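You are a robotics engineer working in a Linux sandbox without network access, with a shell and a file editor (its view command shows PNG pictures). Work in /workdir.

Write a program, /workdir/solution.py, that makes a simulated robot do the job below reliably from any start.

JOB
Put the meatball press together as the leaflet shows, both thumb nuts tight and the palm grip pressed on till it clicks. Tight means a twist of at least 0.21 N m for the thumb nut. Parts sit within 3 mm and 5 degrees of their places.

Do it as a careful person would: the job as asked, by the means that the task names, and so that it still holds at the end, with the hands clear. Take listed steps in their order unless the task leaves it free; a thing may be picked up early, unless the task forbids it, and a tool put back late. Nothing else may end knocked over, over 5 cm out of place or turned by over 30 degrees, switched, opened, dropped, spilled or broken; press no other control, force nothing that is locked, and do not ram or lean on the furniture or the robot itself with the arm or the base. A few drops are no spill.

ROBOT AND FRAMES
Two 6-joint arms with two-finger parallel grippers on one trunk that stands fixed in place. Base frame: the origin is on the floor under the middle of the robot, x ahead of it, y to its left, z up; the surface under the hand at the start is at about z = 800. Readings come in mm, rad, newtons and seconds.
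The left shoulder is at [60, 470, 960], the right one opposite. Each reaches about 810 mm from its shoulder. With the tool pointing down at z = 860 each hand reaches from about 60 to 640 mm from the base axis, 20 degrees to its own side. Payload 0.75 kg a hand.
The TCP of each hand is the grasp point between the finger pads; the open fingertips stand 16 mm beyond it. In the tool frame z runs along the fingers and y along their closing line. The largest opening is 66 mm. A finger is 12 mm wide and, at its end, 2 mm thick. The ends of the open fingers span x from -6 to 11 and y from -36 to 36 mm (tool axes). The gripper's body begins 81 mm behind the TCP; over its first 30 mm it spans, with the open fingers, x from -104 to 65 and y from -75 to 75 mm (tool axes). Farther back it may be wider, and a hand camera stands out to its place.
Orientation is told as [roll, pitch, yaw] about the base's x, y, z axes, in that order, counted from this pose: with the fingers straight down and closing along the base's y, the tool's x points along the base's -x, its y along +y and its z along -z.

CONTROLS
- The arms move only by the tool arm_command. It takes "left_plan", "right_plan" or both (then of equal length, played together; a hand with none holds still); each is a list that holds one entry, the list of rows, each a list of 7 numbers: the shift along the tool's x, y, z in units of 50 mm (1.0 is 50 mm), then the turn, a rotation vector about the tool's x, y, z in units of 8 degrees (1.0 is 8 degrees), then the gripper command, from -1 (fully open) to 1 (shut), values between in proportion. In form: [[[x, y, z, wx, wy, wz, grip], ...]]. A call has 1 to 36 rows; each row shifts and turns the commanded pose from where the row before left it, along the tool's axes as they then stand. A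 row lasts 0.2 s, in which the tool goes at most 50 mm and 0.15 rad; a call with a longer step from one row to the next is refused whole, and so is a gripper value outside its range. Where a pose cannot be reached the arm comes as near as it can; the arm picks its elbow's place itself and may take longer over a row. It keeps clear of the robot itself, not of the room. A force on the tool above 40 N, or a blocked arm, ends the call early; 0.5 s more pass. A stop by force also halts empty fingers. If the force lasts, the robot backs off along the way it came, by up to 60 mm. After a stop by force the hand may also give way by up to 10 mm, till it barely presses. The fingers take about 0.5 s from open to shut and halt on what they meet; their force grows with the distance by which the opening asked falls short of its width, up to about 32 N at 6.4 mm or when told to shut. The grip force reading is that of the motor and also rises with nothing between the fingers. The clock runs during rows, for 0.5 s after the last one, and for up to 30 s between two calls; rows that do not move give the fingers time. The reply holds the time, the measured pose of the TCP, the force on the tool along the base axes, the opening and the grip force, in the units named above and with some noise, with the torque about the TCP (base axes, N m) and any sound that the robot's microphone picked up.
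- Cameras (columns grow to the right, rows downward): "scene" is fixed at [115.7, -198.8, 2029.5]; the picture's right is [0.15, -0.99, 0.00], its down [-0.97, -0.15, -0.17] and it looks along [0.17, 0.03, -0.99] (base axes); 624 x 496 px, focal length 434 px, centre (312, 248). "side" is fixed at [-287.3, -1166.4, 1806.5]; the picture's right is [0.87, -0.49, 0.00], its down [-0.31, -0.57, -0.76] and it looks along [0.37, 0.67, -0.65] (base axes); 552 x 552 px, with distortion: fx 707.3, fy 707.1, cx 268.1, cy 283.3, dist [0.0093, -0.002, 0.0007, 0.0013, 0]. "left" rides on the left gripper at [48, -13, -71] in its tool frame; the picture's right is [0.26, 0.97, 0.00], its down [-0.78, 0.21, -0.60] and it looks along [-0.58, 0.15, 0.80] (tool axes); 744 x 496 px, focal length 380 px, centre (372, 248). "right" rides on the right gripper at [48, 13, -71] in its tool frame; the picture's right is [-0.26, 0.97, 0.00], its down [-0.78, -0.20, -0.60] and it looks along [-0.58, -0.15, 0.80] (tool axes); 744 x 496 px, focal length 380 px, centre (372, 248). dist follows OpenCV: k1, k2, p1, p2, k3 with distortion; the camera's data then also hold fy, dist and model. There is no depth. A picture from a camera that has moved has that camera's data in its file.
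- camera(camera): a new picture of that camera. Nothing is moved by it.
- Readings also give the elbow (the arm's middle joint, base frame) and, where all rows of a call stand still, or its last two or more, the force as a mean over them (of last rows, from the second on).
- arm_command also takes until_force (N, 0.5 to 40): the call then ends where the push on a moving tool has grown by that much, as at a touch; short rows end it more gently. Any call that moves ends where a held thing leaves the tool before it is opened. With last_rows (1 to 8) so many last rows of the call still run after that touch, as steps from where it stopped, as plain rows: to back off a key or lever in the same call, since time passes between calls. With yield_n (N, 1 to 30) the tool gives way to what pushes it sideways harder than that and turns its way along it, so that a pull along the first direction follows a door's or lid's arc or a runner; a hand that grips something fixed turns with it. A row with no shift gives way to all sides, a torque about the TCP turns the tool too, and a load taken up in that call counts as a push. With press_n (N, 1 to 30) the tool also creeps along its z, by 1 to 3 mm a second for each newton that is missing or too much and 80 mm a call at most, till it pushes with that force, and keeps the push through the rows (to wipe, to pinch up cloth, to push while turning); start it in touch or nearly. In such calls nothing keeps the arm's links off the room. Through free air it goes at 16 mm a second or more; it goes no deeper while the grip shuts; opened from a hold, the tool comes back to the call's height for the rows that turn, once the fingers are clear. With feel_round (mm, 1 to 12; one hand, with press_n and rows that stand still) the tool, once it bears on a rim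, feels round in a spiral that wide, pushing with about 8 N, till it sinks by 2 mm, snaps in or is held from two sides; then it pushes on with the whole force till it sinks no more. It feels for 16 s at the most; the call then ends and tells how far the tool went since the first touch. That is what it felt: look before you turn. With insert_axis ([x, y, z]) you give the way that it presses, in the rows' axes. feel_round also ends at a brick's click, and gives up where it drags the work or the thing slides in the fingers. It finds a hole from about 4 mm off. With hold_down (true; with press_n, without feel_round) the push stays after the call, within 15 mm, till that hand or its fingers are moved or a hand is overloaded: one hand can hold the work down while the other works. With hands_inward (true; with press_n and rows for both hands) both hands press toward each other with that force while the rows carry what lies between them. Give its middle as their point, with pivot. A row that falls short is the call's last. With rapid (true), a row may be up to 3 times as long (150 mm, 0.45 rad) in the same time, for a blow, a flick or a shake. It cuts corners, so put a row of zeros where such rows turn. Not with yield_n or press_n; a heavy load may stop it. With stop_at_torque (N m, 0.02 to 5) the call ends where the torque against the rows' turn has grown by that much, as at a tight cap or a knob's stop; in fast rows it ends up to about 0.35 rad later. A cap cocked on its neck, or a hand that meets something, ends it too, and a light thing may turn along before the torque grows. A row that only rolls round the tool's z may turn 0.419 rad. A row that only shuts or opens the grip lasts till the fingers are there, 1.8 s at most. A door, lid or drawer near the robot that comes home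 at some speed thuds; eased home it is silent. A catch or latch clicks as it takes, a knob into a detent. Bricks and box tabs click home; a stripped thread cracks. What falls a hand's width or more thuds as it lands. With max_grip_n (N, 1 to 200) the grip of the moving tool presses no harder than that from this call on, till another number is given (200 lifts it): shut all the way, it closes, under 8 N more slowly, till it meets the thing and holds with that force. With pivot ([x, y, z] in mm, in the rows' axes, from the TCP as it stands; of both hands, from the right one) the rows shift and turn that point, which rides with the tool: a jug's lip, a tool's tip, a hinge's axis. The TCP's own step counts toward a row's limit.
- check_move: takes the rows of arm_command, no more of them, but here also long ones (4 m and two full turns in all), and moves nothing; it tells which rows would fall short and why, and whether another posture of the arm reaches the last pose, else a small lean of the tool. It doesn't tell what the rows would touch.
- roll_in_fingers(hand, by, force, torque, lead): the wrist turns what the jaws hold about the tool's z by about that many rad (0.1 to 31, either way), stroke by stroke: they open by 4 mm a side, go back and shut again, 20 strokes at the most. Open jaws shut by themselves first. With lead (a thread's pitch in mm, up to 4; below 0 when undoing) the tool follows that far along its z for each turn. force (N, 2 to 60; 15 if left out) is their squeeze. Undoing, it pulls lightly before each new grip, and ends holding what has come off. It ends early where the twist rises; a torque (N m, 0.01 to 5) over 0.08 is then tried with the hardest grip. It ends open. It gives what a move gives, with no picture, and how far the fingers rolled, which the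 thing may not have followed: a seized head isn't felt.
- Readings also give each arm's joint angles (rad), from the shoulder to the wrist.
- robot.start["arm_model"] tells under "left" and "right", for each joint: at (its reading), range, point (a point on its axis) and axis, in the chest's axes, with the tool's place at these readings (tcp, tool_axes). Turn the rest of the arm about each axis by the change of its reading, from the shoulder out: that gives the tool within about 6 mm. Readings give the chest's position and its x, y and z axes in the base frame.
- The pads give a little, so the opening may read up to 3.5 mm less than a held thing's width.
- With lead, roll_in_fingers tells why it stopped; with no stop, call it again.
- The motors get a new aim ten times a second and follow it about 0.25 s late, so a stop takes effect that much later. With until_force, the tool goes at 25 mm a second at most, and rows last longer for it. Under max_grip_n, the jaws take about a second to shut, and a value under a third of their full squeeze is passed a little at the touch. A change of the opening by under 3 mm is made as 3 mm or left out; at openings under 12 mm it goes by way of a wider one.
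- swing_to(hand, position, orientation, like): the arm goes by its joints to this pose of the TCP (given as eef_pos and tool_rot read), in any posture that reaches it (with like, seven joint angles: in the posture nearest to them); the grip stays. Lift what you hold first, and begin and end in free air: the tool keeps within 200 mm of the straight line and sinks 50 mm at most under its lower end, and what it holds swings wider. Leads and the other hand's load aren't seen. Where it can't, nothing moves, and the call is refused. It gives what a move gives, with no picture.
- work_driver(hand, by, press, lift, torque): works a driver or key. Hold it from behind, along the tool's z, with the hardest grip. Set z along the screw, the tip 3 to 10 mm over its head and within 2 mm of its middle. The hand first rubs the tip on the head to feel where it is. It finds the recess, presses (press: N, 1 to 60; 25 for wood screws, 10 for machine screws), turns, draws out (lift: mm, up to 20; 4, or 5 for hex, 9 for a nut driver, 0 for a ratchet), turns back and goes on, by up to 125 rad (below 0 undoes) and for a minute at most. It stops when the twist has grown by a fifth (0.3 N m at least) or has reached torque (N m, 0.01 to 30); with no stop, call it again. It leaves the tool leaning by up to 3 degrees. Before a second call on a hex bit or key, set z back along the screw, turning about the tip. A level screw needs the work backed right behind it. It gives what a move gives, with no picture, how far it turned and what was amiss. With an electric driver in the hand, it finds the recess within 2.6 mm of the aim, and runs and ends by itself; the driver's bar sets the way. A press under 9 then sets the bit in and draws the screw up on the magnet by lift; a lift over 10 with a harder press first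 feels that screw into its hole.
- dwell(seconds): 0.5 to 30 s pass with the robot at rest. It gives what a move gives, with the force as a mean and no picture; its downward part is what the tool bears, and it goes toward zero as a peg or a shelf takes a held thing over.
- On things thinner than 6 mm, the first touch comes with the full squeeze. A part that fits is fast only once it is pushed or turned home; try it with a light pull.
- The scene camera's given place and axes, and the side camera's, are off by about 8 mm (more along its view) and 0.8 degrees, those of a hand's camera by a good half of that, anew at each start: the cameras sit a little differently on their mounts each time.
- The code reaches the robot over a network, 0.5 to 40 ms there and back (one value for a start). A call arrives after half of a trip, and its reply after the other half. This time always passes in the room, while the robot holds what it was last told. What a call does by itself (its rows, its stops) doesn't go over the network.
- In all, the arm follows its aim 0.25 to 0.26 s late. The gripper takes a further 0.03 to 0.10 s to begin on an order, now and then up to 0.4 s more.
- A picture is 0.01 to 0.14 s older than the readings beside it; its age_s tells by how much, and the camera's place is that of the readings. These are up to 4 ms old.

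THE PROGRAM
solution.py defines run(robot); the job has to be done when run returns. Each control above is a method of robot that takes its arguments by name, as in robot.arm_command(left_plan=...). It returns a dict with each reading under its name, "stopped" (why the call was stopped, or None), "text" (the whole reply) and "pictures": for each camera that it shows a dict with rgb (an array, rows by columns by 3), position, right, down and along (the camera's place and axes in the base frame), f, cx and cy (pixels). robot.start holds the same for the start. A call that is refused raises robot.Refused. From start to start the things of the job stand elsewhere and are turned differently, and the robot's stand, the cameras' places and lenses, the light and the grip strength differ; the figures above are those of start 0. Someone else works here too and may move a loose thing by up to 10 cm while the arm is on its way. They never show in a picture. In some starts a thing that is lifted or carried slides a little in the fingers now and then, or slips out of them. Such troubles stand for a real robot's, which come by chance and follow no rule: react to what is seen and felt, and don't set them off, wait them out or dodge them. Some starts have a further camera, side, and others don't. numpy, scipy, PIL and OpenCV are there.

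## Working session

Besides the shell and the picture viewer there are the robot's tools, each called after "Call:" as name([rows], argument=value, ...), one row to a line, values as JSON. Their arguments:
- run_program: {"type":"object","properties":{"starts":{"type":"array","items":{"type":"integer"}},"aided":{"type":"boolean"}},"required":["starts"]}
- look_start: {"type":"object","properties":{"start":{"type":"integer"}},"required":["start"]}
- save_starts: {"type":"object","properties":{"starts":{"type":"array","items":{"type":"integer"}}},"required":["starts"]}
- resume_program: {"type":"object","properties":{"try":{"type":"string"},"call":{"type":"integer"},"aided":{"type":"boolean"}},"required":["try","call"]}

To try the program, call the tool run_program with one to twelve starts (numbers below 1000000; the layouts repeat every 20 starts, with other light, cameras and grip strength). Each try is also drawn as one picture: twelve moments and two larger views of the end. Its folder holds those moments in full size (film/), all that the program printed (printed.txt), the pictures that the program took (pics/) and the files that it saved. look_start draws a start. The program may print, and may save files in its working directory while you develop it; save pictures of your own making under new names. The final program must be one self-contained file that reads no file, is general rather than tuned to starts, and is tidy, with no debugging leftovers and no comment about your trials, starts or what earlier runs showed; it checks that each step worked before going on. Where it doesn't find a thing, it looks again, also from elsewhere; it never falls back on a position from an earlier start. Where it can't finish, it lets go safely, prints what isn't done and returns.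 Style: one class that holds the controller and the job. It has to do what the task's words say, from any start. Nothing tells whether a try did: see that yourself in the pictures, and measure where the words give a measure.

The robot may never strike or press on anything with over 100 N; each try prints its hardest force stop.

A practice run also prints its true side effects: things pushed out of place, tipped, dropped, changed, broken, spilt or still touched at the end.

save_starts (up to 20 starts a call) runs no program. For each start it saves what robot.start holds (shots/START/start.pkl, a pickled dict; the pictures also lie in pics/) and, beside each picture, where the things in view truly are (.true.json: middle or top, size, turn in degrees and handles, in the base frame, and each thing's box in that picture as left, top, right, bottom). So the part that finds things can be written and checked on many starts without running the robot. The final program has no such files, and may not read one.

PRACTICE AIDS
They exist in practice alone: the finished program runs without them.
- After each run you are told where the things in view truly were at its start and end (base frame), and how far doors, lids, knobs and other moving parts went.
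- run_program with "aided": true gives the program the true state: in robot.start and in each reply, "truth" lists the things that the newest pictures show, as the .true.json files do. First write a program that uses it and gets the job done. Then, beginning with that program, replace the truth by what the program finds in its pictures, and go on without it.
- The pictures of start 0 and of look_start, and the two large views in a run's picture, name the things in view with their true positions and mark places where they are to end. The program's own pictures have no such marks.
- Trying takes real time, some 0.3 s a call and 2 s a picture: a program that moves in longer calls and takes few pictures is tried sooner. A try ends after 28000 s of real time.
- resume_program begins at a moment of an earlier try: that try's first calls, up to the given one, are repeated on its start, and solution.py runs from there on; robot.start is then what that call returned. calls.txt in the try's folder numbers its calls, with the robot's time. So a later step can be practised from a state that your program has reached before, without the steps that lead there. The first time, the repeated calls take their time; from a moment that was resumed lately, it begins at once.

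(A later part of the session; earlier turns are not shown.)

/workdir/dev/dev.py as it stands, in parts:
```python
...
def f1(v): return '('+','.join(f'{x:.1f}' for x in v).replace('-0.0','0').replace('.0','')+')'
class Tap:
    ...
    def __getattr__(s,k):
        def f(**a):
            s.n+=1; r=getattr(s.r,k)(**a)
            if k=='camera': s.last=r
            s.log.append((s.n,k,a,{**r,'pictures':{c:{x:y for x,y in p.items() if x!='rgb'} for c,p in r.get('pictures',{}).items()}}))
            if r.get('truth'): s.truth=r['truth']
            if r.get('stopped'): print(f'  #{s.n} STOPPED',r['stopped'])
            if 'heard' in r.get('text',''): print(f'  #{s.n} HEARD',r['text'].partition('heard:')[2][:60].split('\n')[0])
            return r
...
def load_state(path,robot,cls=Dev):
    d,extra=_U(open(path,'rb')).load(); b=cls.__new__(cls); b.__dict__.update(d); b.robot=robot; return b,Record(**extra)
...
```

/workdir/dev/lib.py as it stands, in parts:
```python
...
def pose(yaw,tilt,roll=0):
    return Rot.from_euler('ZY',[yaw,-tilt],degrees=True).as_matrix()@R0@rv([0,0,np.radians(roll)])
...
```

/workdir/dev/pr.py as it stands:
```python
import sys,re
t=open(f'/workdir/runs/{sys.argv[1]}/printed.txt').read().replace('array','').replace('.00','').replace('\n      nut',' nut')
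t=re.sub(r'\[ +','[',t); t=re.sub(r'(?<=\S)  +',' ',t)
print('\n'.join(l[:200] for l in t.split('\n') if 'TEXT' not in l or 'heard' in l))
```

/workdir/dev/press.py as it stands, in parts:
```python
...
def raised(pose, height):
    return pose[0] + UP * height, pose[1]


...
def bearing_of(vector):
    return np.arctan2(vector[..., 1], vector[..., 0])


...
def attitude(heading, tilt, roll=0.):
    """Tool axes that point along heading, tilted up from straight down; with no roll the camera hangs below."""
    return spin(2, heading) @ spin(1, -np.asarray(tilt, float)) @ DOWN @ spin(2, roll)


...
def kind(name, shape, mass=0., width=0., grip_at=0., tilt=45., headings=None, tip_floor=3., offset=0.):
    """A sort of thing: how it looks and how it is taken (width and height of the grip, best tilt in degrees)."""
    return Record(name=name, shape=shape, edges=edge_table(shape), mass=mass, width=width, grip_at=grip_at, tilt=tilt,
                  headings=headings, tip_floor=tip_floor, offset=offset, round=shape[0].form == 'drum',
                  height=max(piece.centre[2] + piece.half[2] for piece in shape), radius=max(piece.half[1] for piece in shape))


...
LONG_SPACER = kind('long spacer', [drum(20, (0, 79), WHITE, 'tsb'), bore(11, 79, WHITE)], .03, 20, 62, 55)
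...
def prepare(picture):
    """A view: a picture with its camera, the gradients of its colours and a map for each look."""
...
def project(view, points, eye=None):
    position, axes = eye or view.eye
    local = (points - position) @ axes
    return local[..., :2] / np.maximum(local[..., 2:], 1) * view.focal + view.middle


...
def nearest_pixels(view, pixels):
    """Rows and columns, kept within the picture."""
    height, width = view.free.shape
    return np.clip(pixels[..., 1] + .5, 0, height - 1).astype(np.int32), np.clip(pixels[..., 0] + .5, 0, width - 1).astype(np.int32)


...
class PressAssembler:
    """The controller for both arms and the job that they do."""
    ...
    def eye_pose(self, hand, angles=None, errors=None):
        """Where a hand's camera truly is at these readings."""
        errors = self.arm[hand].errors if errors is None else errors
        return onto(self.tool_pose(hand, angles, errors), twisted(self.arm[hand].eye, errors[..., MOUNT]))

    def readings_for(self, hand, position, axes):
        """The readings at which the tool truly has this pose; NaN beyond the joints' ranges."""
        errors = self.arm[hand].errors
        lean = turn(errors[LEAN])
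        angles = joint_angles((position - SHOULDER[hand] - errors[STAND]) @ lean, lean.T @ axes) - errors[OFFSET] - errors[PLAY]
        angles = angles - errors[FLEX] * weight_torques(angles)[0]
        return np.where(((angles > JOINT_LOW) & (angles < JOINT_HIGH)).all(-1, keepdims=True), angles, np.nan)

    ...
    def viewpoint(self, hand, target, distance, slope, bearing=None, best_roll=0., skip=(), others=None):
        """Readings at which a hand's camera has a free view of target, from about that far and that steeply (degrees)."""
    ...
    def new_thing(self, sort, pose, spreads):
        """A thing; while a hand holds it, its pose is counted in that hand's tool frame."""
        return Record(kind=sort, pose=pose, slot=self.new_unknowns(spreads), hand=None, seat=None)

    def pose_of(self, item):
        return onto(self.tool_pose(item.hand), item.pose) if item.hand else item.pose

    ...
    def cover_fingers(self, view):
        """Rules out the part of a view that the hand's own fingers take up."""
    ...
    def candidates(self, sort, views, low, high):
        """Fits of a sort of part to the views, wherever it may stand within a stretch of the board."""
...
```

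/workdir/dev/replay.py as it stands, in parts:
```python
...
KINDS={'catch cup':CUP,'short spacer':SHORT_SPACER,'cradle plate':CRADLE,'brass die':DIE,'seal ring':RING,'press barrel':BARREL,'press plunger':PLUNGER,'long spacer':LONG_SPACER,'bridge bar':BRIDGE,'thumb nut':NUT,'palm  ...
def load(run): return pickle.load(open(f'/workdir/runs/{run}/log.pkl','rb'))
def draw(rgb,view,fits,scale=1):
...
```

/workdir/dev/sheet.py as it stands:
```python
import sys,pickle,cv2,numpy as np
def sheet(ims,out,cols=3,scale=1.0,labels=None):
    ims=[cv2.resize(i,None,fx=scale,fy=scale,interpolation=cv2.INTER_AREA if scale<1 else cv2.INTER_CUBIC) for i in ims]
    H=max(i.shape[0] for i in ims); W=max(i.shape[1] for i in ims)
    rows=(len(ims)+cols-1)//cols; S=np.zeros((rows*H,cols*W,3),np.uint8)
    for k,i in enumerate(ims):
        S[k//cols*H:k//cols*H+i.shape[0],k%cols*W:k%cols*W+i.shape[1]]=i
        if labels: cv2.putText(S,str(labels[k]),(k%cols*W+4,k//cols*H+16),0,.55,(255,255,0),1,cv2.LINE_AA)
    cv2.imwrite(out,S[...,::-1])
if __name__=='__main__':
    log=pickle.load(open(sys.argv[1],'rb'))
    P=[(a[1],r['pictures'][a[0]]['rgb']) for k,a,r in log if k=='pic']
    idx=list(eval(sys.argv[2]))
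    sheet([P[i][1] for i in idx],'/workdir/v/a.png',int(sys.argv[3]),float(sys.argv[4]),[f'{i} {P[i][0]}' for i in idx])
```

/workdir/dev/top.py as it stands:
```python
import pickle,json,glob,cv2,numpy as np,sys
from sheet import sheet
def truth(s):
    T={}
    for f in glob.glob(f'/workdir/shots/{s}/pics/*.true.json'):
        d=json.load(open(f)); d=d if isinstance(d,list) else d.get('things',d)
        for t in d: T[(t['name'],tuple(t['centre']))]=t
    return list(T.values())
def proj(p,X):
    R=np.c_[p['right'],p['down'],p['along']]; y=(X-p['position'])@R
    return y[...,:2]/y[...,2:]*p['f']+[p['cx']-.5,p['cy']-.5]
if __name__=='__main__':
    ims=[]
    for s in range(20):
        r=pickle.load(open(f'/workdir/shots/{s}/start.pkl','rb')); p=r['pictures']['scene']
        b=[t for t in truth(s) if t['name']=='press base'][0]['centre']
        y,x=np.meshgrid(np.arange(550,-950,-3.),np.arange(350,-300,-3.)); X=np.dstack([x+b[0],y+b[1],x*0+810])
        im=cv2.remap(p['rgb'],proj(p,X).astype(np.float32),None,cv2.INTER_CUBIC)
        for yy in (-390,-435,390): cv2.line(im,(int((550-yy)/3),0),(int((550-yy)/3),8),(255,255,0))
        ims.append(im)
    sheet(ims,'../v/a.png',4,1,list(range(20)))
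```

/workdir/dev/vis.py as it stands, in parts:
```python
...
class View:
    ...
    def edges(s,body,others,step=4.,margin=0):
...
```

Call:
run_program(starts=[8], aided=true)

```text
start 8: the program ran to its end; ended at 350 s after 182 calls; force stops 0; side effects: none; picture: runs/028_start8/film.png
truly, at the start (base frame, mm): catch cup middle [398.0, 358.0, 827.0], turned -90.0 degrees; cradle plate middle [410.0, 217.0, 824.0], turned -90.0 degrees; brass die middle [398.0, -138.0, 822.0], turned -90.0 degrees; seal ring middle [398.0, -223.0, 819.0], turned -90.0 degrees; press barrel middle [380.0, -330.0, 838.0], turned -73.0 degrees; press plunger middle [326.0, -131.0, 863.0], turned -149.0 degrees; bridge bar middle [334.0, 217.0, 822.0], turned -90.0 degrees; short spacer middle [267.0, -10.0, 835.0], turned -118.0 degrees; long spacer middle [258.0, 179.0, 848.0], turned -22.0 degrees; short spacer middle [292.0, 368.0, 835.0], turned 88.0 degrees; long spacer middle [267.0, 131.0, 848.0], turned 136.0 degrees; thumb nut middle [318.0, -285.0, 816.0], turned -173.0 degrees; thumb nut middle [465.0, -222.0, 810.0], turned 168.0 degrees; palm grip middle [264.0, -267.0, 825.0], turned 174.0 degrees; press base middle [348.0, 12.0, 902.0], turned -90.0 degrees; draining board middle [348.0, 12.0, 812.0], turned -90.0 degrees
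truly, at the end (base frame, mm): catch cup middle [349.0, 11.0, 847.0], turned 29.0 degrees; cradle plate middle [349.0, 13.0, 888.0], turned -90.0 degrees; brass die middle [349.0, 14.0, 902.0], turned 140.0 degrees; seal ring middle [398.0, -223.0, 819.0], turned -90.0 degrees; press barrel middle [380.0, -330.0, 838.0], turned -73.0 degrees; press plunger middle [326.0, -131.0, 863.0], turned -149.0 degrees; bridge bar middle [334.0, 217.0, 822.0], turned -90.0 degrees; short spacer middle [347.0, -50.0, 855.0], turned -138.0 degrees; long spacer middle [258.0, 179.0, 848.0], turned -22.0 degrees; short spacer middle [348.0, 75.0, 855.0], turned 102.0 degrees; long spacer middle [267.0, 131.0, 848.0], turned 136.0 degrees; thumb nut middle [318.0, -285.0, 816.0], turned -173.0 degrees; thumb nut middle [465.0, -222.0, 810.0], turned 168.0 degrees; palm grip middle [264.0, -267.0, 825.0], turned 174.0 degrees; press base middle [348.0, 12.0, 902.0], turned -90.0 degrees; draining board middle [348.0, 12.0, 812.0], turned -90.0 degrees
43 wiggle 1.2 to 173: 175.2 F(2.5,-5.9,-3.3) w55.6
  #144 r B53/98/s0 59/36/s0 at(0.3,-0.1,182.7) e(0.3,0.9,0.7) t0/0
  #145 l B38/22/s4 65/41/s10 at(0,-0.7,182.1) e(0,0.3,0.1) t0/0
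  #146 release at 72.6 F(0.2,0.4,4.7) w55.6
  #150 r B45/84/s5 92/73/s3 at(0.2,0.6,79.7) e(0.2,1.6,0.7) t0/0
  #151 l B48/26/s6 89/83/s17 at(-0.3,-1.1,81.3) e(-0.3,-0.1,2.3) t0/0
== brass die right (140,40,0) y0 cost 3.6 #151 t296 real 364
  #154 r B51/93/s3 37/40/s1 at(49.7,-149.4,13.8) e(-0.3,0.6,0.8) t2/0 cradle plate:29/14/s2!
  #156 r B63/27/s0 30/33/s7 at(50,-149.6,14) e(0,0.4,1) t2/0 cradle plate:29/8/s8!
  #161 r B41/38/s3 45/42/s1 at(48.2,-150.4,51.6) e(0.2,-0.4,1.6) t1/1
  #165 l B52/64/s1 41/21/s1 at(2.1,-5.4,115) e(0.1,0.6,2) t1/2
  #166 r B40/32/s2 35/32/s5 at(2.2,-5.7,114.8) e(0.2,0.3,1.8) t2/2
  #170 l B52/63/s1 46/23/s1 at(-0.8,-1.5,106.1) e(0.2,0.5,2.1) t1/0
  #171 r B39/25/s0 40/37/s4 at(-0.9,-1.8,106) e(0.1,0.2,2) t0/0
  #174 wiggle 1.2 to 76: 81.3 F(-1.5,-3.2,0.9) w38.1
  #175 l B49/66/s0 51/11/s0! at(-0.3,0.3,94.9) e(-0.3,0.3,0.9) t1/0
  #176 r B40/20/s0 42/29/s2 at(-2.2,0,95.3) e(-2.2,0,1.3) t0/0
  #177 release at 81.6 F(-0.8,2.2,6.4) w38.1
  #181 l B47/82/s0 28/19/s5! at(0,0,93.5) e(-1,-2,0.5) t0/0
  #182 r B39/31/s1 38/31/s6 at(0.2,1.8,94.2) e(-0.8,-0.2,1.2) t1/0
Trouble: there is no way to grip the seal ring
Trouble: there is no way to grip the seal ring
Trouble: there is no way to grip the seal ring
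Trouble: there is no way to grip the seal ring
Traceback (most recent call last):
  File "/workdir/dev/dev.py", line 83, in run
    try: f(t)
         ~^^^
  File "/workdir/dev/dev.py", line 87, in <lambda>
    run=guarded(lambda t:Dev(t).work())
                         ~~~~~~~~~~~^^
  File "/workdir/dev/press.py", line 1509, in work
    self.finish()
    ~~~~~~~~~~~^^
  File "/workdir/dev/press.py", line 1503, in finish
    self.assemble()
    ~~~~~~~~~~~~~^^
  File "/workdir/dev/press.py", line 1496, in assemble
    self.attempt(self.fit_part, free)
    ~~~~~~~~~~~~^^^^^^^^^^^^^^^^^^^^^
  File "/workdir/dev/press.py", line 1486, in attempt
    return action(*arguments)
  File "/workdir/dev/dev.py", line 61, in fit_part
    s.save(f'state_{s.robot.n}.pkl'); super().fit_part(seats)
                                      ~~~~~~~~~~~~~~~~^^^^^^^
  File "/workdir/dev/press.py", line 1468, in fit_part
    raise self.Trouble(f'there is no way to grip the {seats[0].kind.name}')
press.PressAssembler.Trouble: there is no way to grip the seal ring
end #182 real 455
```

```bash
cd /workdir/dev; head -75 ../runs/028_start8/printed.txt | cut -c1-150; ls ../runs/028_start8 | head -80 | tr '\n' ' '; ls ../runs/028_start8/pics | grep png | tail -5
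```

```text
  found cradle plate 0.73 at(60.4,206,17.3) e(-1.6,1,2.3) t0/0
  found bridge bar 0.67 at(-15.3,205.8,14.6) e(-1.3,0.8,1.6) t0/0
  found short spacer 0.65 at(-81.3,-21.5,26.8) e(-0.3,0.5,0.8) t0/0
  found short spacer 0.65 at(-57.8,356.5,27.1) e(-1.8,0.5,1.1) t0/0
  found plunger 0.61 at(-22,-142.9,54.3) e(0,0.1,0.3) t0/0
  found long spacer 0.59 at(-91.4,167.6,41.3) e(-1.4,0.6,2.3) t0/0
  found seal ring 0.59 at(50.7,-235.1,10.5) e(0.7,-0.1,0.5) t0/0
  found palm grip 0.56 at(-83.6,-279.1,16.5) e(0.4,-0.1,0.5) t1/0
  found barrel 0.51 at(31.7,-342.3,28.9) e(-0.3,-0.3,-0.1) t0/0
  found long spacer 0.47 at(187.1,-429.7,30.1) e(268.1,-548.7,-8.9) t8/0
  found catch cup 0.45 at(48.2,346.8,18.9) e(-1.8,0.8,0.9) t1/0
  found thumb nut 0.45 at(-29.8,-297,7.5) e(0.2,0,0.5) t0/0
  found brass die 0.38 at(50.5,-150,13.6) e(0.5,0,0.6) t1/0
  found thumb nut 0.30 at(118.9,-234.4,0.4) e(1.9,-0.4,-0.6) t21/23
  missing [] real 77
== catch cup left (-120,40,0) y0 cost 3.6 #29 t49 real 78
  #31 l B45/114/s4 55/27/s1 at(50.4,347.5,18.6) e(0.4,1.5,0.6) t1/0
  #33 l B47/105/s2 59/25/s1 at(50.5,347.6,18.8) e(0.5,1.6,0.8) t1/0
  #36 l B45/79/s1 54/18/s0! at(48.5,347.3,61.8) e(0.5,2.3,0.8) t1/0
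  #41 r B50/99/s3 60/13/s1! at(0.5,0.5,55.6) e(-1.5,0.5,0.6) t1/1
  #42 l B62/59/s6 69/23/s0! at(1.3,0.1,56.6) e(-0.7,0.1,1.6) t1/1
  #45 r B50/98/s2 60/13/s0! at(-0.1,0.3,50) e(-0.1,-0.7,2) t0/1
  #46 l B63/56/s2 63/21/s0! at(0.1,0.5,49.9) e(0.1,-0.5,1.9) t0/1
  #47 wiggle 1.2 to 16: 21.8 F(2.2,-9,2.5) w52.4
  #48 r B54/103/s1 57/13/s0! at(0.7,-1.2,39.6) e(-0.3,-0.2,1.6) t1/0
  #49 l B58/39/s3 49/16/s0! at(0.7,-1.4,39.5) e(-0.3,-0.4,1.5) t1/0
  #50 release at 21.6 F(0.6,-6.1,3) w52.4
  #54 r B54/110/s1 53/19/s2 at(0.7,-0.1,38.7) e(-0.3,0.9,0.7) t1/0
  #55 l B62/68/s3 78/38/s7 at(1.1,-1.1,39.4) e(0.1,-0.1,1.4) t0/0
== short spacer left (-150,55,180) y62 cost 4.4 #55 t128 real 160
  #59 l B- 91/63/s2 at(-56.2,355.3,26.9) e(-0.2,-0.7,0.9) t0/0
  #62 l B- 88/60/s0 at(-56.2,355.2,26.8) e(-0.2,-0.8,0.8) t0/0
  #67 l B- 89/28/s0! at(-56.1,355.2,71.7) e(-1.1,-0.8,0.7) t0/0
  #70 r B47/110/s2 72/36/s1 at(0.5,61.5,226.6) e(0.5,1.5,1.6) t0/0
  #71 l B53/104/s8 71/22/s4 at(0.7,60.3,226.1) e(0.7,0.3,1.1) t0/0
  #76 r B45/107/s2 75/37/s1 at(0.2,62.7,218.9) e(0.2,0.7,1.9) t0/0
  #77 l B54/105/s5 74/23/s2 at(0.3,62.5,218.7) e(0.3,0.5,1.7) t0/0
  #86 wiggle 1.2 to 173: 174.4 F(9.1,-6.3,1.3) w17.8
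  #87 r B48/107/s1 69/33/s0 at(-1.2,62.9,200.3) e(-0.2,0.9,1.3) t1/1
  #88 l B57/104/s4 74/24/s0 at(-1.2,62.2,200.4) e(-0.2,0.2,1.4) t1/1
  #89 release at 21.4 F(0.9,0.5,5.3) w17.6
  #93 r B44/90/s0 72/28/s1 at(0.1,62.7,46.6) e(0.1,-0.3,0.6) t0/0
  #94 l B66/84/s2 93/48/s0 at(0,62.7,46.8) e(0,-0.3,0.8) t0/0
== short spacer left (20,50,0) y-62 cost 4.5 #94 t196 real 236
  #98 l B61/122/s4 60/41/s0 at(-80.6,-21.8,26.8) e(0.4,0.2,0.8) t0/0
  #100 l B63/81/s2 66/41/s1 at(-80.8,-22,26.8) e(0.2,0,0.8) t0/0
  #104 l B60/88/s1 65/30/s1 at(-81.6,-20.9,66.2) e(-0.6,0.1,1.2) t3/1
  #108 r B43/120/s0 82/31/s1 at(1.2,-63.6,220.9) e(0.2,0.4,0.9) t3/3
  #109 l B48/5/s1! 74/34/s2 at(1.2,-63.6,220.8) e(0.2,0.4,0.8) t3/3
  #113 r B43/114/s2 86/31/s0 at(-0.2,-61.7,219.1) e(0.8,0.3,1.1) t0/0
  #114 l B- 80/37/s0 at(-0.2,-61.7,219.1) e(0.8,0.3,1.1) t0/0
  #115 wiggle 1.2 to 173: 177.1 F(1.2,-4.1,-1.2) w18.9
  #116 r B45/115/s1 78/28/s0 at(-0.4,-61.1,203.4) e(0.6,-0.1,1.4) t0/0
  #117 l B52/3/s0! 72/33/s0 at(-0.4,-61.2,203.3) e(0.6,-0.2,1.3) t0/0
  #118 release at 22.1 F(-0.6,-0.2,3.7) w18.9
  #122 r B46/116/s0 46/13/s0 at(-0.1,-61.8,46) e(0.9,0.2,0) t0/0
  #123 l B49/55/s1 66/33/s1 at(-0.1,-62,46.5) e(0.9,0,0.5) t0/0
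== cradle plate left (0,40,0) y0 cost 3.7 #123 t249 real 295
  #126 l B- 89/110/s0 at(60.9,206,16.4) e(-1.1,1,1.4) t0/0
  #128 l B- 73/65/s2 at(60.9,205.8,16.4) e(-1.1,0.8,1.4) t0/0
  #132 l B- 68/61/s1 at(61.2,207.9,58.9) e(-1.8,0.9,0.9) t0/0
  #136 r B48/108/s4 38/27/s4 at(6.7,-1.1,204.2) e(4.7,0.9,1.2) t1/0
  #137 l B33/11/s0 62/56/s16 at(2.5,-1.2,204.3) e(0.5,0.8,1.3) t1/0
  #141 r B48/107/s3 39/26/s1 at(1.6,0.2,200.5) e(1.6,1.2,0.5) t0/0
  #142 l B41/13/s1 62/56/s6 at(0.1,0.1,200.6) e(0.1,1.1,0.6) t0/0
  #143 wiggle 1.2 to 173: 175.2 F(2.5,-5.9,-3.3) w55.6
  #144 r B53/98/s0 59/36/s0 at(0.3,-0.1,182.7) e(0.3,0.9,0.7) t0/0
  #145 l B38/22/s4 65/41/s10 at(0,-0.7,182.1) e(0,0.3,0.1) t0/0
  #146 release at 72.6 F(0.2,0.4,4.7) w55.6
  #150 r B45/84/s5 92/73/s3 at(0.2,0.6,79.7) e(0.2,1.6,0.7) t0/0
  #151 l B48/26/s6 89/83/s17 at(-0.3,-1.1,81.3) e(-0.3,-0.1,2.3) t0/0
== brass die right (140,40,0) y0 cost 3.6 #151 t296 real 364
  #154 r B51/93/s3 37/40/s1 at(49.7,-149.4,13.8) e(-0.3,0.6,0.8) t2/0 cradle plate:29/14/s2!
  #156 r B63/27/s0 30/33/s7 at(50,-149.6,14) e(0,0.4,1) t2/0 cradle plate:29/8/s8!
  #161 r B41/38/s3 45/42/s1 at(48.2,-150.4,51.6) e(0.2,-0.4,1.6) t1/1
calls.txt film film.png find_29.pkl log.pkl look_100.pkl look_104.pkl look_108.pkl look_109.pkl look_113.pkl look_114.pkl look_116.pkl look_117.pkl look_122.pkl look_123.pkl look_126.pkl look_128.pkl look_132.pkl look_136.pkl look_137.pkl look_141.pkl look_142.pkl look_144.pkl look_145.pkl look_150.pkl look_151.pkl look_154.pkl look_156.pkl look_161.pkl look_165.pkl look_166.pkl look_170.pkl look_171.pkl look_175.pkl look_176.pkl look_181.pkl look_182.pkl look_31.pkl look_33.pkl look_36.pkl look_41.pkl look_42.pkl look_45.pkl look_46.pkl look_48.pkl look_49.pkl look_54.pkl look_55.pkl look_59.pkl look_62.pkl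 look_67.pkl look_70.pkl look_71.pkl look_76.pkl look_77.pkl look_87.pkl look_88.pkl look_93.pkl look_94.pkl look_98.pkl pics printed.txt solution.py state_123.pkl state_151.pkl state_182.pkl state_29.pkl state_55.pkl state_94.pkl 200_right.png
205_left.png
206_right.png
211_left.png
212_right.png
```

```bash
cd /workdir/dev; for r in $(grep -l "seal ring" ../runs/0[12]*/printed.txt); do echo $r; python3 pr.py $(basename $(dirname $r)) | grep -A22 "== seal ring" | cut -c1-170; done | head -60; sed -n 1,50p ../runs/028_start8/calls.txt | cut -c1-100 | sed -n '1,6p;36,46p'
```

```text
../runs/013_start8/printed.txt
== seal ring right [-30 35 0] 0 4.0
#38 313.3 at grasp err [0.21 0.28 -0.13] [1.54 -0.40 -1.93] F [5.2, 5.6, -4.1] M [-0.13, 0.1, -0.12] w 65.6 0.0
#39 316.4 closed err [0.52 -0.31 0.28] [-1.81 0.14 6.22] F [2.5, 1.3, -0.2] M [0.16, -0.01, 0.15] w 43.5 3.0
  #41 STOPPED stopped in row 5 (right hand): the held thing left the tool; the commanded pose is now the measured one
#41 318.4 lifted F [-1.1, -2.3, -0.8] M [0.15, -0.02, 0.11] w 25.7 0.1
place cost 1.997934955942931 heading 0.22192197669907485
#44 335.9 hover err [-0.06 -0.42 1.08] [-4.72 -0.99 6.61] F [-1.5, -2.0, 1.7] M [0.09, 0.0, 0.09] w 0.0 10.9
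  true (([51, -236, 10]), ([8, 13]), 0, -85.0)
[checkpoint 150 hover]
#47 340.9 wiggled 1.2 to -2 err [-0.54 -0.15 2.93] [-2.20 1.22 -6.82] F [-1.5, -5.3, -0.2] M [0.11, -0.06, 0.15] w 0.0 10.1
#48 341.9 down err [0.06 1.04 0.73] [2.84 -9.10 -2.98] F [0.5, 4.5, 7.7] M [-0.14, 0.08, -0.12] w 0.0 10.5
foot at [0.23 1.09 95.74]
#50 348.9 open err [0.61 1.55 8.97] [9.21 -12.72 -10.02] F [0.8, 1.2, -2.3] M [-0.03, -0.05, 0.06] w 17.8 0.0
  true (([51, -236, 10]), ([8, 13]), 0, -85.0) [([348.0, 12.0, 902.0], -90.0)]
[checkpoint 156 barrel]
== barrel right [-80 45 0] 0 3.1
MOVED (([60, -330, 29]), ([0, 58]), 0, -73.0)
#59 367.2 at grasp err [0.90 0.15 0.87] [-2.14 3.78 4.92] F [0.5, 1.3, 3.4] M [-0.09, 0.17, -0.11] w 60.5 0.2
#60 369.2 closed err [0.87 -0.03 0.40] [-1.06 4.01 5.64] F [0.9, 2.4, 6.3] M [-0.05, 0.13, -0.17] w 46.2 29.8
#62 371.1 lifted F [1.2, -0.5, -7.3] M [0.14, -0.1, 0.1] w 46.2 30.7
place cost 1.386052338797384 heading 0.08644680822834926
#68 387.9 hover err [-0.47 -0.15 -0.69] [-0.28 -5.87 -1.12] F [2.9, 10.0, -1.4] M [0.04, 0.14, 0.0] w 46.2 30.0
  true (([0, 0, 144]), ([114, 173]), 0, 6.0)
../runs/014_start8/printed.txt
== seal ring right [-10 30 0] 0 6.1
#7 313.6 at grasp err [0.28 -0.51 -0.89] [-2.39 -1.29 -4.41] F [-1.2, -1.8, 2.3] M [0.19, 0.03, 0.0] w 65.6 0.0
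#8 315.5 closed err [0.29 -0.65 -0.93] [-3.46 -0.86 -6.26] F [-1.1, -3.1, 1.5] M [0.22, -0.06, 0.14] w 49.1 1.1
#10 317.5 lifted F [1.1, -0.3, -6.1] M [0.12, -0.09, 0.14] w 48.9 0.2
place cost 3.127421100471603 heading -0.6806227719471929
  #11 TEXT ['heard: thud']
#14 331.8 hover err [0.13 0.15 -0.42] [-1.95 3.41 1.42] F [0.5, 3.7, 3.1] M [-0.24, -0.06, -0.05] w 48.6 0.1
  true (([134, -65, -7]), ([-9, -4]), 0, -85.0)
[checkpoint 149 hover]
#17 336.8 wiggled 1.2 to -2 err [-1.79 -0.17 1.12] [0.41 4.88 -1.57] F [1.6, 3.6, 0.8] M [0.13, 0.05, 0.0] w 48.6 0.1
#18 337.8 down err [-0.55 0.67 -1.39] [1.57 -7.65 4.59] F [-1.9, -2.5, 8.0] M [-0.11, -0.05, -0.06] w 48.9 0.5
foot at [-0.45 0.69 93.61]
#20 340.0 open err [-1.10 -0.52 -0.53] [0.72 -5.80 5.45] F [5.1, 14.5, -1.9] M [-0.14, -0.01, -0.05] w 60.8 0.0
  true (([134, -65, -7]), ([-9, -4]), 0, -85.0) [([348.0, 12.0, 902.0], -90.0)]
[checkpoint 155 end]

../runs/028_start8/printed.txt
1 3.9 s arm_command
2 8.2 s arm_command
3 8.3 s camera
4 13.0 s arm_command
5 13.0 s camera
6 15.6 s arm_command
36 91.7 s camera
37 100.8 s arm_command
38 108.5 s arm_command
39 109.3 s arm_command
40 114.8 s arm_command
41 114.9 s camera
42 115.1 s camera
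43 116.3 s arm_command
44 117.2 s arm_command
45 117.2 s camera
46 117.4 s camera
```

```bash
cd /workdir/dev; for r in 015 016 017; do echo $r; python3 pr.py ${r}_start8 | head -24 | cut -c1-170; done; tail -2 ../runs/028_start8/calls.txt; ls ../runs/028_start8/pics | grep png | sed -n 5,30p | tr '\n' ' '; cat exp_c.py
```

```text
015
right [90 25 0] 21.758124462329768
#8 317.0 at grasp err [0.46 -0.46 0.32] [0.93 -4.43 5.49] F [-5.8, -2.3, 3.1] M [-0.05, 0.14, 0.15] w 19.7 0.1
#9 318.9 closed err [0.93 -0.29 0.61] [1.37 -5.44 5.57] F [-4.9, -3.1, 1.6] M [-0.05, -0.01, 0.07] w 4.3 29.9
#11 320.9 lifted F [0.0, -0.4, -5.5] M [0.13, -0.16, -0.12] w 4.3 30.4
(([51, -232, 55]), ([52, 58]), 1, -97.0)
place cost 10.292934731665259 heading 99.6517531046313
#18 338.3 hover err [0.08 -0.23 0.96] [-0.47 2.74 -0.32] F [-1.8, -1.8, -3.2] M [-0.1, 0.21, 0.04] w 4.3 30.9
  true (([0, 2, 116]), ([113, 118]), 1, -86.0)
[checkpoint 153 hover]
#21 342.6 wiggled 1.2 to -5 err [1.01 1.45 1.89] [10.05 -8.93 -5.41] F [5.4, 6.3, 1.1] M [0.03, -0.14, 0.0] w 3.5 30.1
(([1, 2, 107]), ([99, 115]), 10, -80.0)
foot at [1.17 1.77 102.65]
#25 344.9 open err [3.88 1.42 -1.13] [16.16 -15.92 -15.02] F [5.2, 6.6, -1.1] M [0.05, -0.05, -0.03] w 14.6 0.2
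  true (([-2, -2, 97]), ([95, 100]), 0, -79.0) [([348.0, 12.0, 902.0], -90.0)]
[checkpoint 161 end]

016
[checkpoint 161 barrel]
== barrel right [-80 45 0] 0 3.1
#10 372.1 at grasp err [-0.02 -0.05 -0.61] [-1.70 2.41 -0.03] F [5.1, 4.0, -4.2] M [0.1, -0.05, 0.05] w 60.8 0.1
#11 374.0 closed err [-0.44 0.41 -0.73] [-0.15 3.26 -0.74] F [2.9, 2.5, 0.1] M [0.04, -0.07, 0.09] w 46.2 29.6
#13 376.0 lifted F [0.8, 0.0, -7.5] M [0.14, -0.13, 0.1] w 46.2 29.9
place cost 1.3879674180707156 heading -0.22836687238080472
#18 393.3 hover err [0.23 -0.41 -0.77] [-3.46 -0.32 -1.03] F [-3.2, -13.0, -3.9] M [0.15, -0.04, 0.14] w 46.2 30.5
  true (([0, 0, 143]), ([114, 172]), 0, 7.0)
[checkpoint 181 hover]
#21 398.4 wiggled 1.2 to -5 err [0.28 3.39 11.91] [12.23 -16.43 14.14] F [-1.5, -3.4, 5.0] M [-0.02, 0.05, 0.12] w 46.2 30.1
#22 403.3 wiggled 2.5 to -5 err [0.83 2.69 11.89] [11.35 -17.90 15.82] F [0.6, 0.0, 3.9] M [0.08, -0.05, 0.16] w 46.2 29.4
#23 408.2 wiggled 4 to -5 err [-0.24 1.63 4.39] [6.82 -3.47 4.08] F [1.9, 5.0, -1.0] M [0.05, -0.03, 0.05] w 45.9 29.2
foot at [-0.08 1.97 99.40]
#25 410.5 open err [0 2.84 3.20] [11.60 -6.60 3.92] F [-0.5, 2.3, -3.1] M [-0.17, -0.03, -0.13] w 55.9 0.1
  true (([-1, 2, 129]), ([100, 158]), 0, 4.0) [([348.0, 12.0, 902.0], -90.0)]
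[checkpoint 188 plunger]
== plunger left [-40 50 0] 0 2.8
#33 431.1 at grasp err [0.94 0.23 0.50] [0.70 -1.57 -2.12] F [-2.6, 8.8, 2.2] M [0.18, 0.04, 0.2] w 24.6 0.0
#34 433.0 closed err [1.37 0.09 0.66] [-3.52 -2.20 2.06] F [-2.4, 9.4, 1.9] M [0.03, 0.07, 0.04] w 8.6 30.4
#36 435.0 lifted F [0.9, -2.8, -6.4] M [-0.17, -0.09, -0.21] w 8.4 29.6
place cost 1.2485434815953533 heading -79.94349439297851
#46 454.7 hover err [0.39 -0.49 0.55] [-0.68 -5.19 1.13] F [4.7, -5.0, -1.3] M [0.2, 0.14, -0.21] w 8.4 30.2
  true (([1, -1, 221]), ([167, 275]), 0, 171.0)
[checkpoint 209 hover]
017
right [-40 35 0] 4.698604337443658
#6 644.9 at grasp err [0.74 0.67 0.47] [1.80 -0.80 -2.20] F [2.6, 3.2, -1.0] M [0.22, 0.07, 0.03] w 43.5 0.0
#7 646.8 closed err [0.88 -0.63 0.84] [-2.60 -3.48 -3.08] F [1.3, 2.4, 0.8] M [0.1, -0.05, 0.12] w 28.9 30.1
#9 648.8 lifted F [0.9, -0.4, -7.5] M [0.17, -0.05, 0.17] w 28.9 30.3
place cost 0.9651917069177286 heading 49.84439872257681
#13 661.3 hover err [0.25 0.28 0.91] [5.96 -0.63 1.19] F [6.2, 10.6, 0.4] M [-0.2, 0.08, -0.01] w 28.9 30.1
  true (([1, -61, 200]), ([193, 208]), 0, -83.0)
[checkpoint 319 hover]
#16 666.3 wiggled 1.2 to -8 err [0.25 -0.04 4.36] [7.27 -8.83 -1.70] F [0.0, 0.0, -2.9] M [0.38, -0.11, 0.06] w 27.8 26.9
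(([0, -62, 184]), ([176, 191]), 0, -92.0)
foot at [0.44 -61.88 176.37]
[checkpoint 322 down]

181 349.8 s camera
182 350.0 s camera
004_scene.png 006_left.png 009_left.png 011_left.png 014_left.png 016_left.png 019_left.png 023_right.png 025_right.png 028_right.png 030_right.png 033_right.png 035_right.png 040_left.png 042_left.png 046_left.png 054_right.png 055_left.png 058_right.png 059_left.png 062_right.png 063_left.png 068_right.png 069_left.png 075_left.png 078_left.png from exp_b import *
@guarded
def run(robot):
    b,_=restore(Dev2,robot,'016_start8',304)
    g=b.choose_grip([t for t in b.things if t.kind is NUT and t.position[0]<400],[seat(NUT,-62,180,187)],['right']); print(g.hand,g.style,g.cost)
    b.take(g); h=g.hand
    b.hover(g,5); checkpoint(b,'hover',g=g)
    b.wiggle(g,9,-8,1.2,22); r=b.pic(h,'down'); print(b.true(r,NUT,b.seat_pose(g.seat)[0])); b.pic(OTHER[h],'down')
    print('foot at',onto(b.tool_pose(h),pose_of(b.arm[h].hold))[0]-b.base.position)
    checkpoint(b,'down',g=g)
```

```bash
cd /workdir/dev; cat > off.py <<'E'
"""offline replays of looks and finds of a run"""
from dev import *
import glob,json
from sheet import sheet
class Run:
    def __init__(s,name):
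        s.dir=glob.glob(f'/workdir/runs/{name}*')[0]; s.log=pickle.load(open(s.dir+'/log.pkl','rb'))
        cams=[e for e in s.log if e[1]=='camera']; files=sorted((f for f in glob.glob(s.dir+'/pics/*.png') if not os.path.basename(f).startswith('000')),key=lambda f:int(os.path.basename(f).split('_')[0]))
        files=files[len(files)-len(cams):]
        s.cam={e[0]:(e,f) for e,f in zip(cams,files)}
        assert all(f.endswith(e[2]['camera']+'.png') for e,f in s.cam.values()),'picture order'
        s.looks=sorted(int(f.split('_')[-1][:-4]) for f in glob.glob(s.dir+'/look_*.pkl'))
    def reply(s,n):
        e,f=s.cam[n]; h=e[2]['camera']; return {**e[3],'pictures':{h:{**e[3]['pictures'][h],'rgb':cv2.imread(f)[...,::-1].copy()}}}
    def rgb(s,n): return cv2.imread(s.cam[n][1])[...,::-1].copy()
    def robot(s,n):
        T=[e[3]['truth'] for e in s.log if e[0]<=n and e[3].get('truth')]
        r=Record(n=n-1,truth=T[-1] if T else [],start={'truth':T[0] if T else []})
        def camera(camera): r.n+=1; return s.reply(n)
        r.camera=camera; return r
    def state(s,n,kind='look'):
        b,e=load_state(f'{s.dir}/{kind}_{n}.pkl',s.robot(n)); b.saving=False; return b,e
    def look(s,n):
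        b,e=s.state(n); v=b.look(e.hand,*e.wanted); v.rgb=s.rgb(n); return b,e,v
    def find(s,n):
        b,e=s.state(n,'find'); views=[]
        for o in e.views:
            v=prepare(s.reply(o.n)['pictures'][o.hand]); v.__dict__.update(vars(o)); v.rgb=s.rgb(o.n); b.cover_fingers(v); v.eye=b.eye_pose(v.hand,v.angles); views.append(v)
        return b,e,views
def draw(view,fits,scale=1):
    im=cv2.resize((255*(view.rgb/255.)**.75).astype(np.uint8),None,fx=scale,fy=scale,interpolation=cv2.INTER_CUBIC)
    c,_=cv2.findContours(cv2.resize(view.free.astype(np.uint8),im.shape[1::-1],interpolation=0),cv2.RETR_LIST,cv2.CHAIN_APPROX_NONE); cv2.drawContours(im,c,-1,(120,0,120),1)
    for f in fits:
        if hasattr(f,'edges'):
            for u,w in zip(f.edges.pixels,f.shares):
                cv2.circle(im,tuple((((u+.5)*scale-.5)*16).astype(int)),14,((0,255,0) if w>.2 else (255,0,255)) if getattr(f,'good',1) else ((255,128,0) if w>.2 else (255,0,0)),-1,cv2.LINE_AA,4)
    return im
if __name__=='__main__':
    # off.py RUN looks [crop px] [cols]
    R=Run(sys.argv[1]); ims=[]; ns=list(eval(sys.argv[2])); crop=int(sys.argv[3]) if len(sys.argv)>3 else 0
    for n in ns:
        b,e,v=R.look(n); fits=[i.fit for i in [b.base,b.board]+b.parts if hasattr(i,'fit') and (i in e.wanted or i in (b.base,b.board) or not i.hand and np.linalg.norm(i.pose[0]-v.eye[0])<330)]
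        if crop:
            k=500/crop; im=draw(v,fits,k); w=e.wanted[0]; P,Q=b.pose_of(w); c=project(v,P+Q[:,2]*w.kind.height/2)*k
            ims.append(cv2.getRectSubPix(im,(500,500),tuple(map(float,c))))
        else: ims.append(draw(v,fits))
    sheet(ims,'/workdir/v/a.png',int(sys.argv[4]) if len(sys.argv)>4 else (3 if crop else 2),1,ns)
E
export OPENBLAS_NUM_THREADS=1; cat > t1.py <<'E'
from off import *
R=Run('028'); b,e,views=R.find(29)
for f in b.candidates(LONG_SPACER,views,(-140,-450),(160,450)): print(f1((f.pose[0]-b.base.pose[0])@b.base.pose[1]),f'{f.merit:.2f} {f.quality:.2f} {f.count:.0f}')
sheet([v.rgb for v in views],'/workdir/v/a.png',4,.5)
E
python3 t1.py
```

```text
(-91.5,167.8,1.9) 0.59 0.63 301
(-82.1,119.7,1.3) 0.36 0.42 501
(188.7,-430.5,-9.3) 0.46 0.65 52
(-132.2,-321.1,-9) 0.17 0.22 82
(174.3,-430,-8.9) 0.37 0.49 66
(181.7,-430.3,-9.1) 0.46 0.65 56
(-134.6,-330.3,-8.7) 0.15 0.19 80
```

View /workdir/v/a.png

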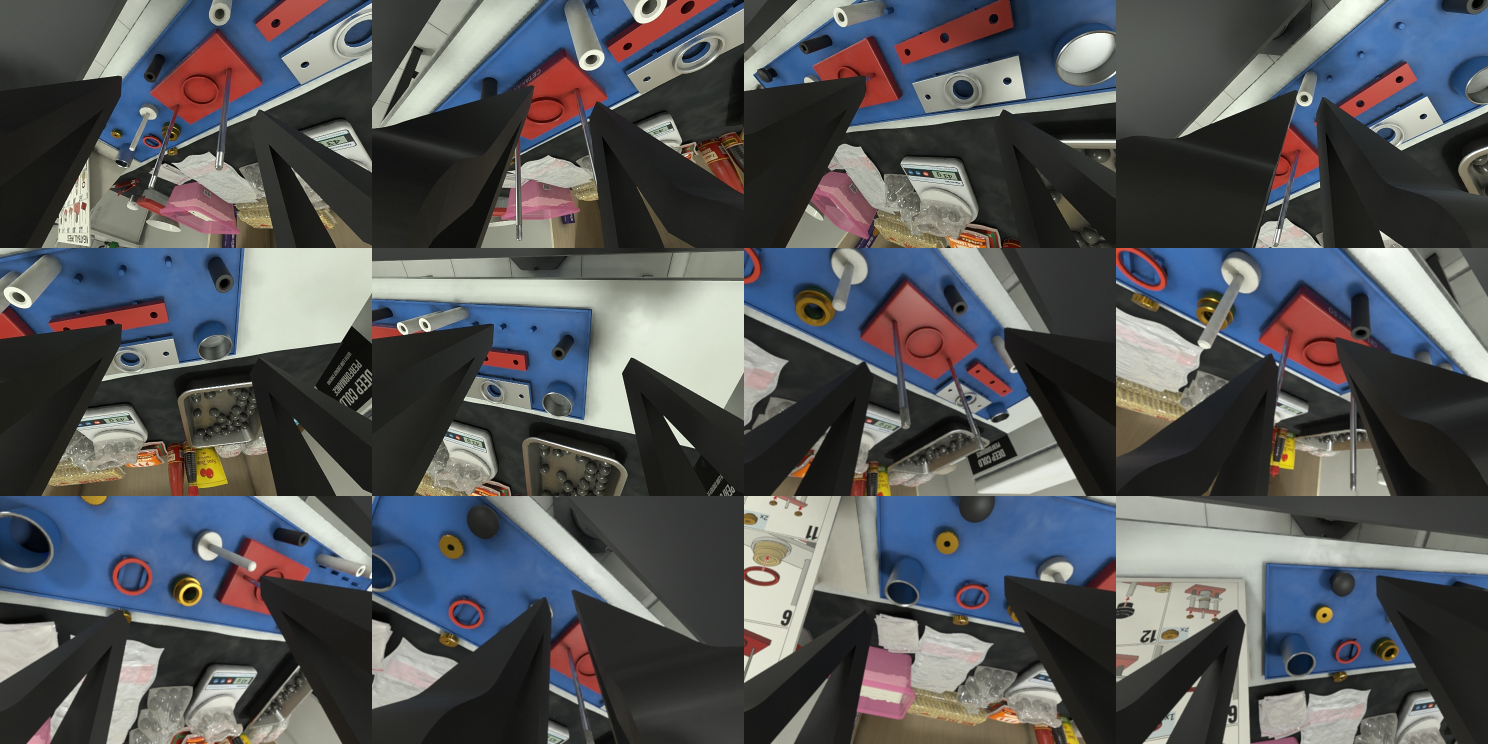

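```bash
cd /workdir/dev; export OPENBLAS_NUM_THREADS=1; cat > t_cov.py <<'E'
from off import *
from top import truth
from multiprocessing import Pool
rng=np.random.default_rng(0)
C=[(-30,10,330,55,0,0,66),(-20,60,270,45,.5,.6,40)]+[(int(rng.choice(np.arange(-120,81,20))),int(rng.choice(np.arange(0,400,20))),int(rng.choice([270,300,340])),int(rng.choice([50,60,70,80])),float(rng.choice([-.5,0,.5])),float(rng.choice([-.6,0,.6])),66) for _ in range(130)]
G=np.array([(x,y,z) for x in np.linspace(-125,140,10) for y in np.linspace(-410,410,29) for z in (8,75)],float)
def job(a):
    s,h=a; st=pickle.load(open(f'/workdir/shots/{s}/start.pkl','rb')); b=PressAssembler(Record(start=st)); c=[t for t in truth(s) if t['name']=='press base'][0]['centre']
    b.board=b.new_thing(BOARD,(np.r_[c[:2],800.],np.eye(3)),[1]*6); b.base=b.new_thing(BASE,raised(b.board.pose,9),[1]*6)
    rest={k:b.readings_for(k, SHOULDER[k] + [190, -60 * SIDE[k], 190], attitude(-.3 * SIDE[k], .3)) for k in HANDS}; b.joints=lambda k:rest[k]; b.arm[h].goal=rest[h]
    out=[]
    for x,y,d,sl,sw,ro,op in C:
        t=b.board.pose[0]+[x,y*SIDE[h],20]; q=b.viewpoint(h,t,d,sl,bearing_of(t-SHOULDER[h])+sw*SIDE[h],ro*SIDE[h])
        if q is None: out.append(np.zeros(len(G))); continue
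        v=Record(hand=h,opening=op,free=np.pad(np.ones((456,704),bool),20),focal=380,middle=np.array([372,248]),eye=b.eye_pose(h,q)); b.cover_fingers(v)
        v.free=cv2.erode(v.free.astype(np.uint8),np.ones((21,21),np.uint8))>0
        P=G+b.board.pose[0]; dist=np.linalg.norm(P-v.eye[0],axis=1)
        out.append(v.free[nearest_pixels(v,project(v,P))]*np.minimum(1,300/dist)**2*(dist<480))
    return np.array(out)
if __name__=='__main__':
    L=(0,3,4,5,9)
    with Pool(2) as p: W=p.map(job,[(s,h) for s in L for h in HANDS])
    W=np.array(W).reshape(len(L),2,len(C),-1).sum(1); pickle.dump((C,G,W),open('/tmp/cov.pkl','wb'))
    sc=lambda I:-(1/(.3+W[:,I].sum(1))**2).mean()
    for n in (6,7):
        I=[0,1]
        while len(I)<n: I.append(max(range(len(C)),key=lambda j:sc(I+[j])))
        for _ in range(3):
            for k in range(2,n): I[k]=max(range(len(C)),key=lambda j:sc(I[:k]+[j]+I[k+1:]))
        tot=W[:,I].sum(1); print(n,[C[i] for i in I],sc(I),np.percentile(tot,[0,1,5,20,50]).round(2).tolist())
    print(tot.min(0).reshape(10,29,2).min(2)[:,::2])
E
time python3 t_cov.py
```

```text
6 [(-30, 10, 330, 55, 0, 0, 66), (-20, 60, 270, 45, 0.5, 0.6, 40), (-100, 260, 270, 70, 0.5, -0.6, 66), (-80, 340, 270, 50, -0.5, -0.6, 66), (-20, 360, 270, 60, -0.5, 0.6, 66), (-60, 80, 340, 80, -0.5, -0.6, 66)] -0.1482150351695542 [0.42, 1.0, 1.16, 2.0, 2.87]
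7 [(-30, 10, 330, 55, 0, 0, 66), (-20, 60, 270, 45, 0.5, 0.6, 40), (-100, 260, 270, 60, 0.0, -0.6, 66), (-80, 340, 270, 50, -0.5, -0.6, 66), (-20, 360, 270, 60, -0.5, 0.6, 66), (-60, 180, 300, 80, 0.5, 0.6, 66), (-40, 360, 270, 60, -0.5, -0.6, 66)] -0.09890589479600655 [0.55, 1.35, 1.79, 2.48, 3.35]
[[1.  2.  2.  1.8 1.8 0.5 1.7 2.6 1.7 1.1 1.8 1.8 2.  2.  1. ]
 [2.6 3.  2.9 3.  1.7 1.4 1.4 2.  1.4 1.4 1.7 2.7 3.  3.  2. ]
 [3.  3.  3.  3.4 2.7 2.9 3.4 2.  3.4 2.9 2.7 3.  3.  3.  3. ]
 [2.  3.  3.7 3.  3.2 3.8 2.5 2.  3.3 3.8 2.8 3.2 4.  3.  2. ]
 [2.  3.  3.4 3.1 3.1 4.2 3.2 4.  3.1 4.1 4.1 2.7 4.2 3.6 2. ]
 [1.  2.8 3.1 2.6 4.6 3.2 2.7 3.6 2.9 3.1 4.6 2.6 3.8 3.5 1. ]
 [1.  2.  2.8 2.5 3.8 2.5 2.4 3.3 2.6 2.3 3.9 2.3 2.8 2.  1. ]
 [1.  2.  2.7 2.8 3.5 2.9 2.2 2.9 1.6 2.5 3.5 2.8 2.5 1.9 1. ]
 [0.9 1.8 1.7 1.9 3.2 2.3 1.6 2.2 1.5 2.3 3.2 2.5 2.1 1.7 0.9]
 [0.8 1.6 1.6 1.7 2.5 1.  1.4 1.1 1.4 0.9 2.1 1.7 1.5 1.5 0.8]]
real	1m0.353s
user	1m34.933s
sys	0m4.834s
```

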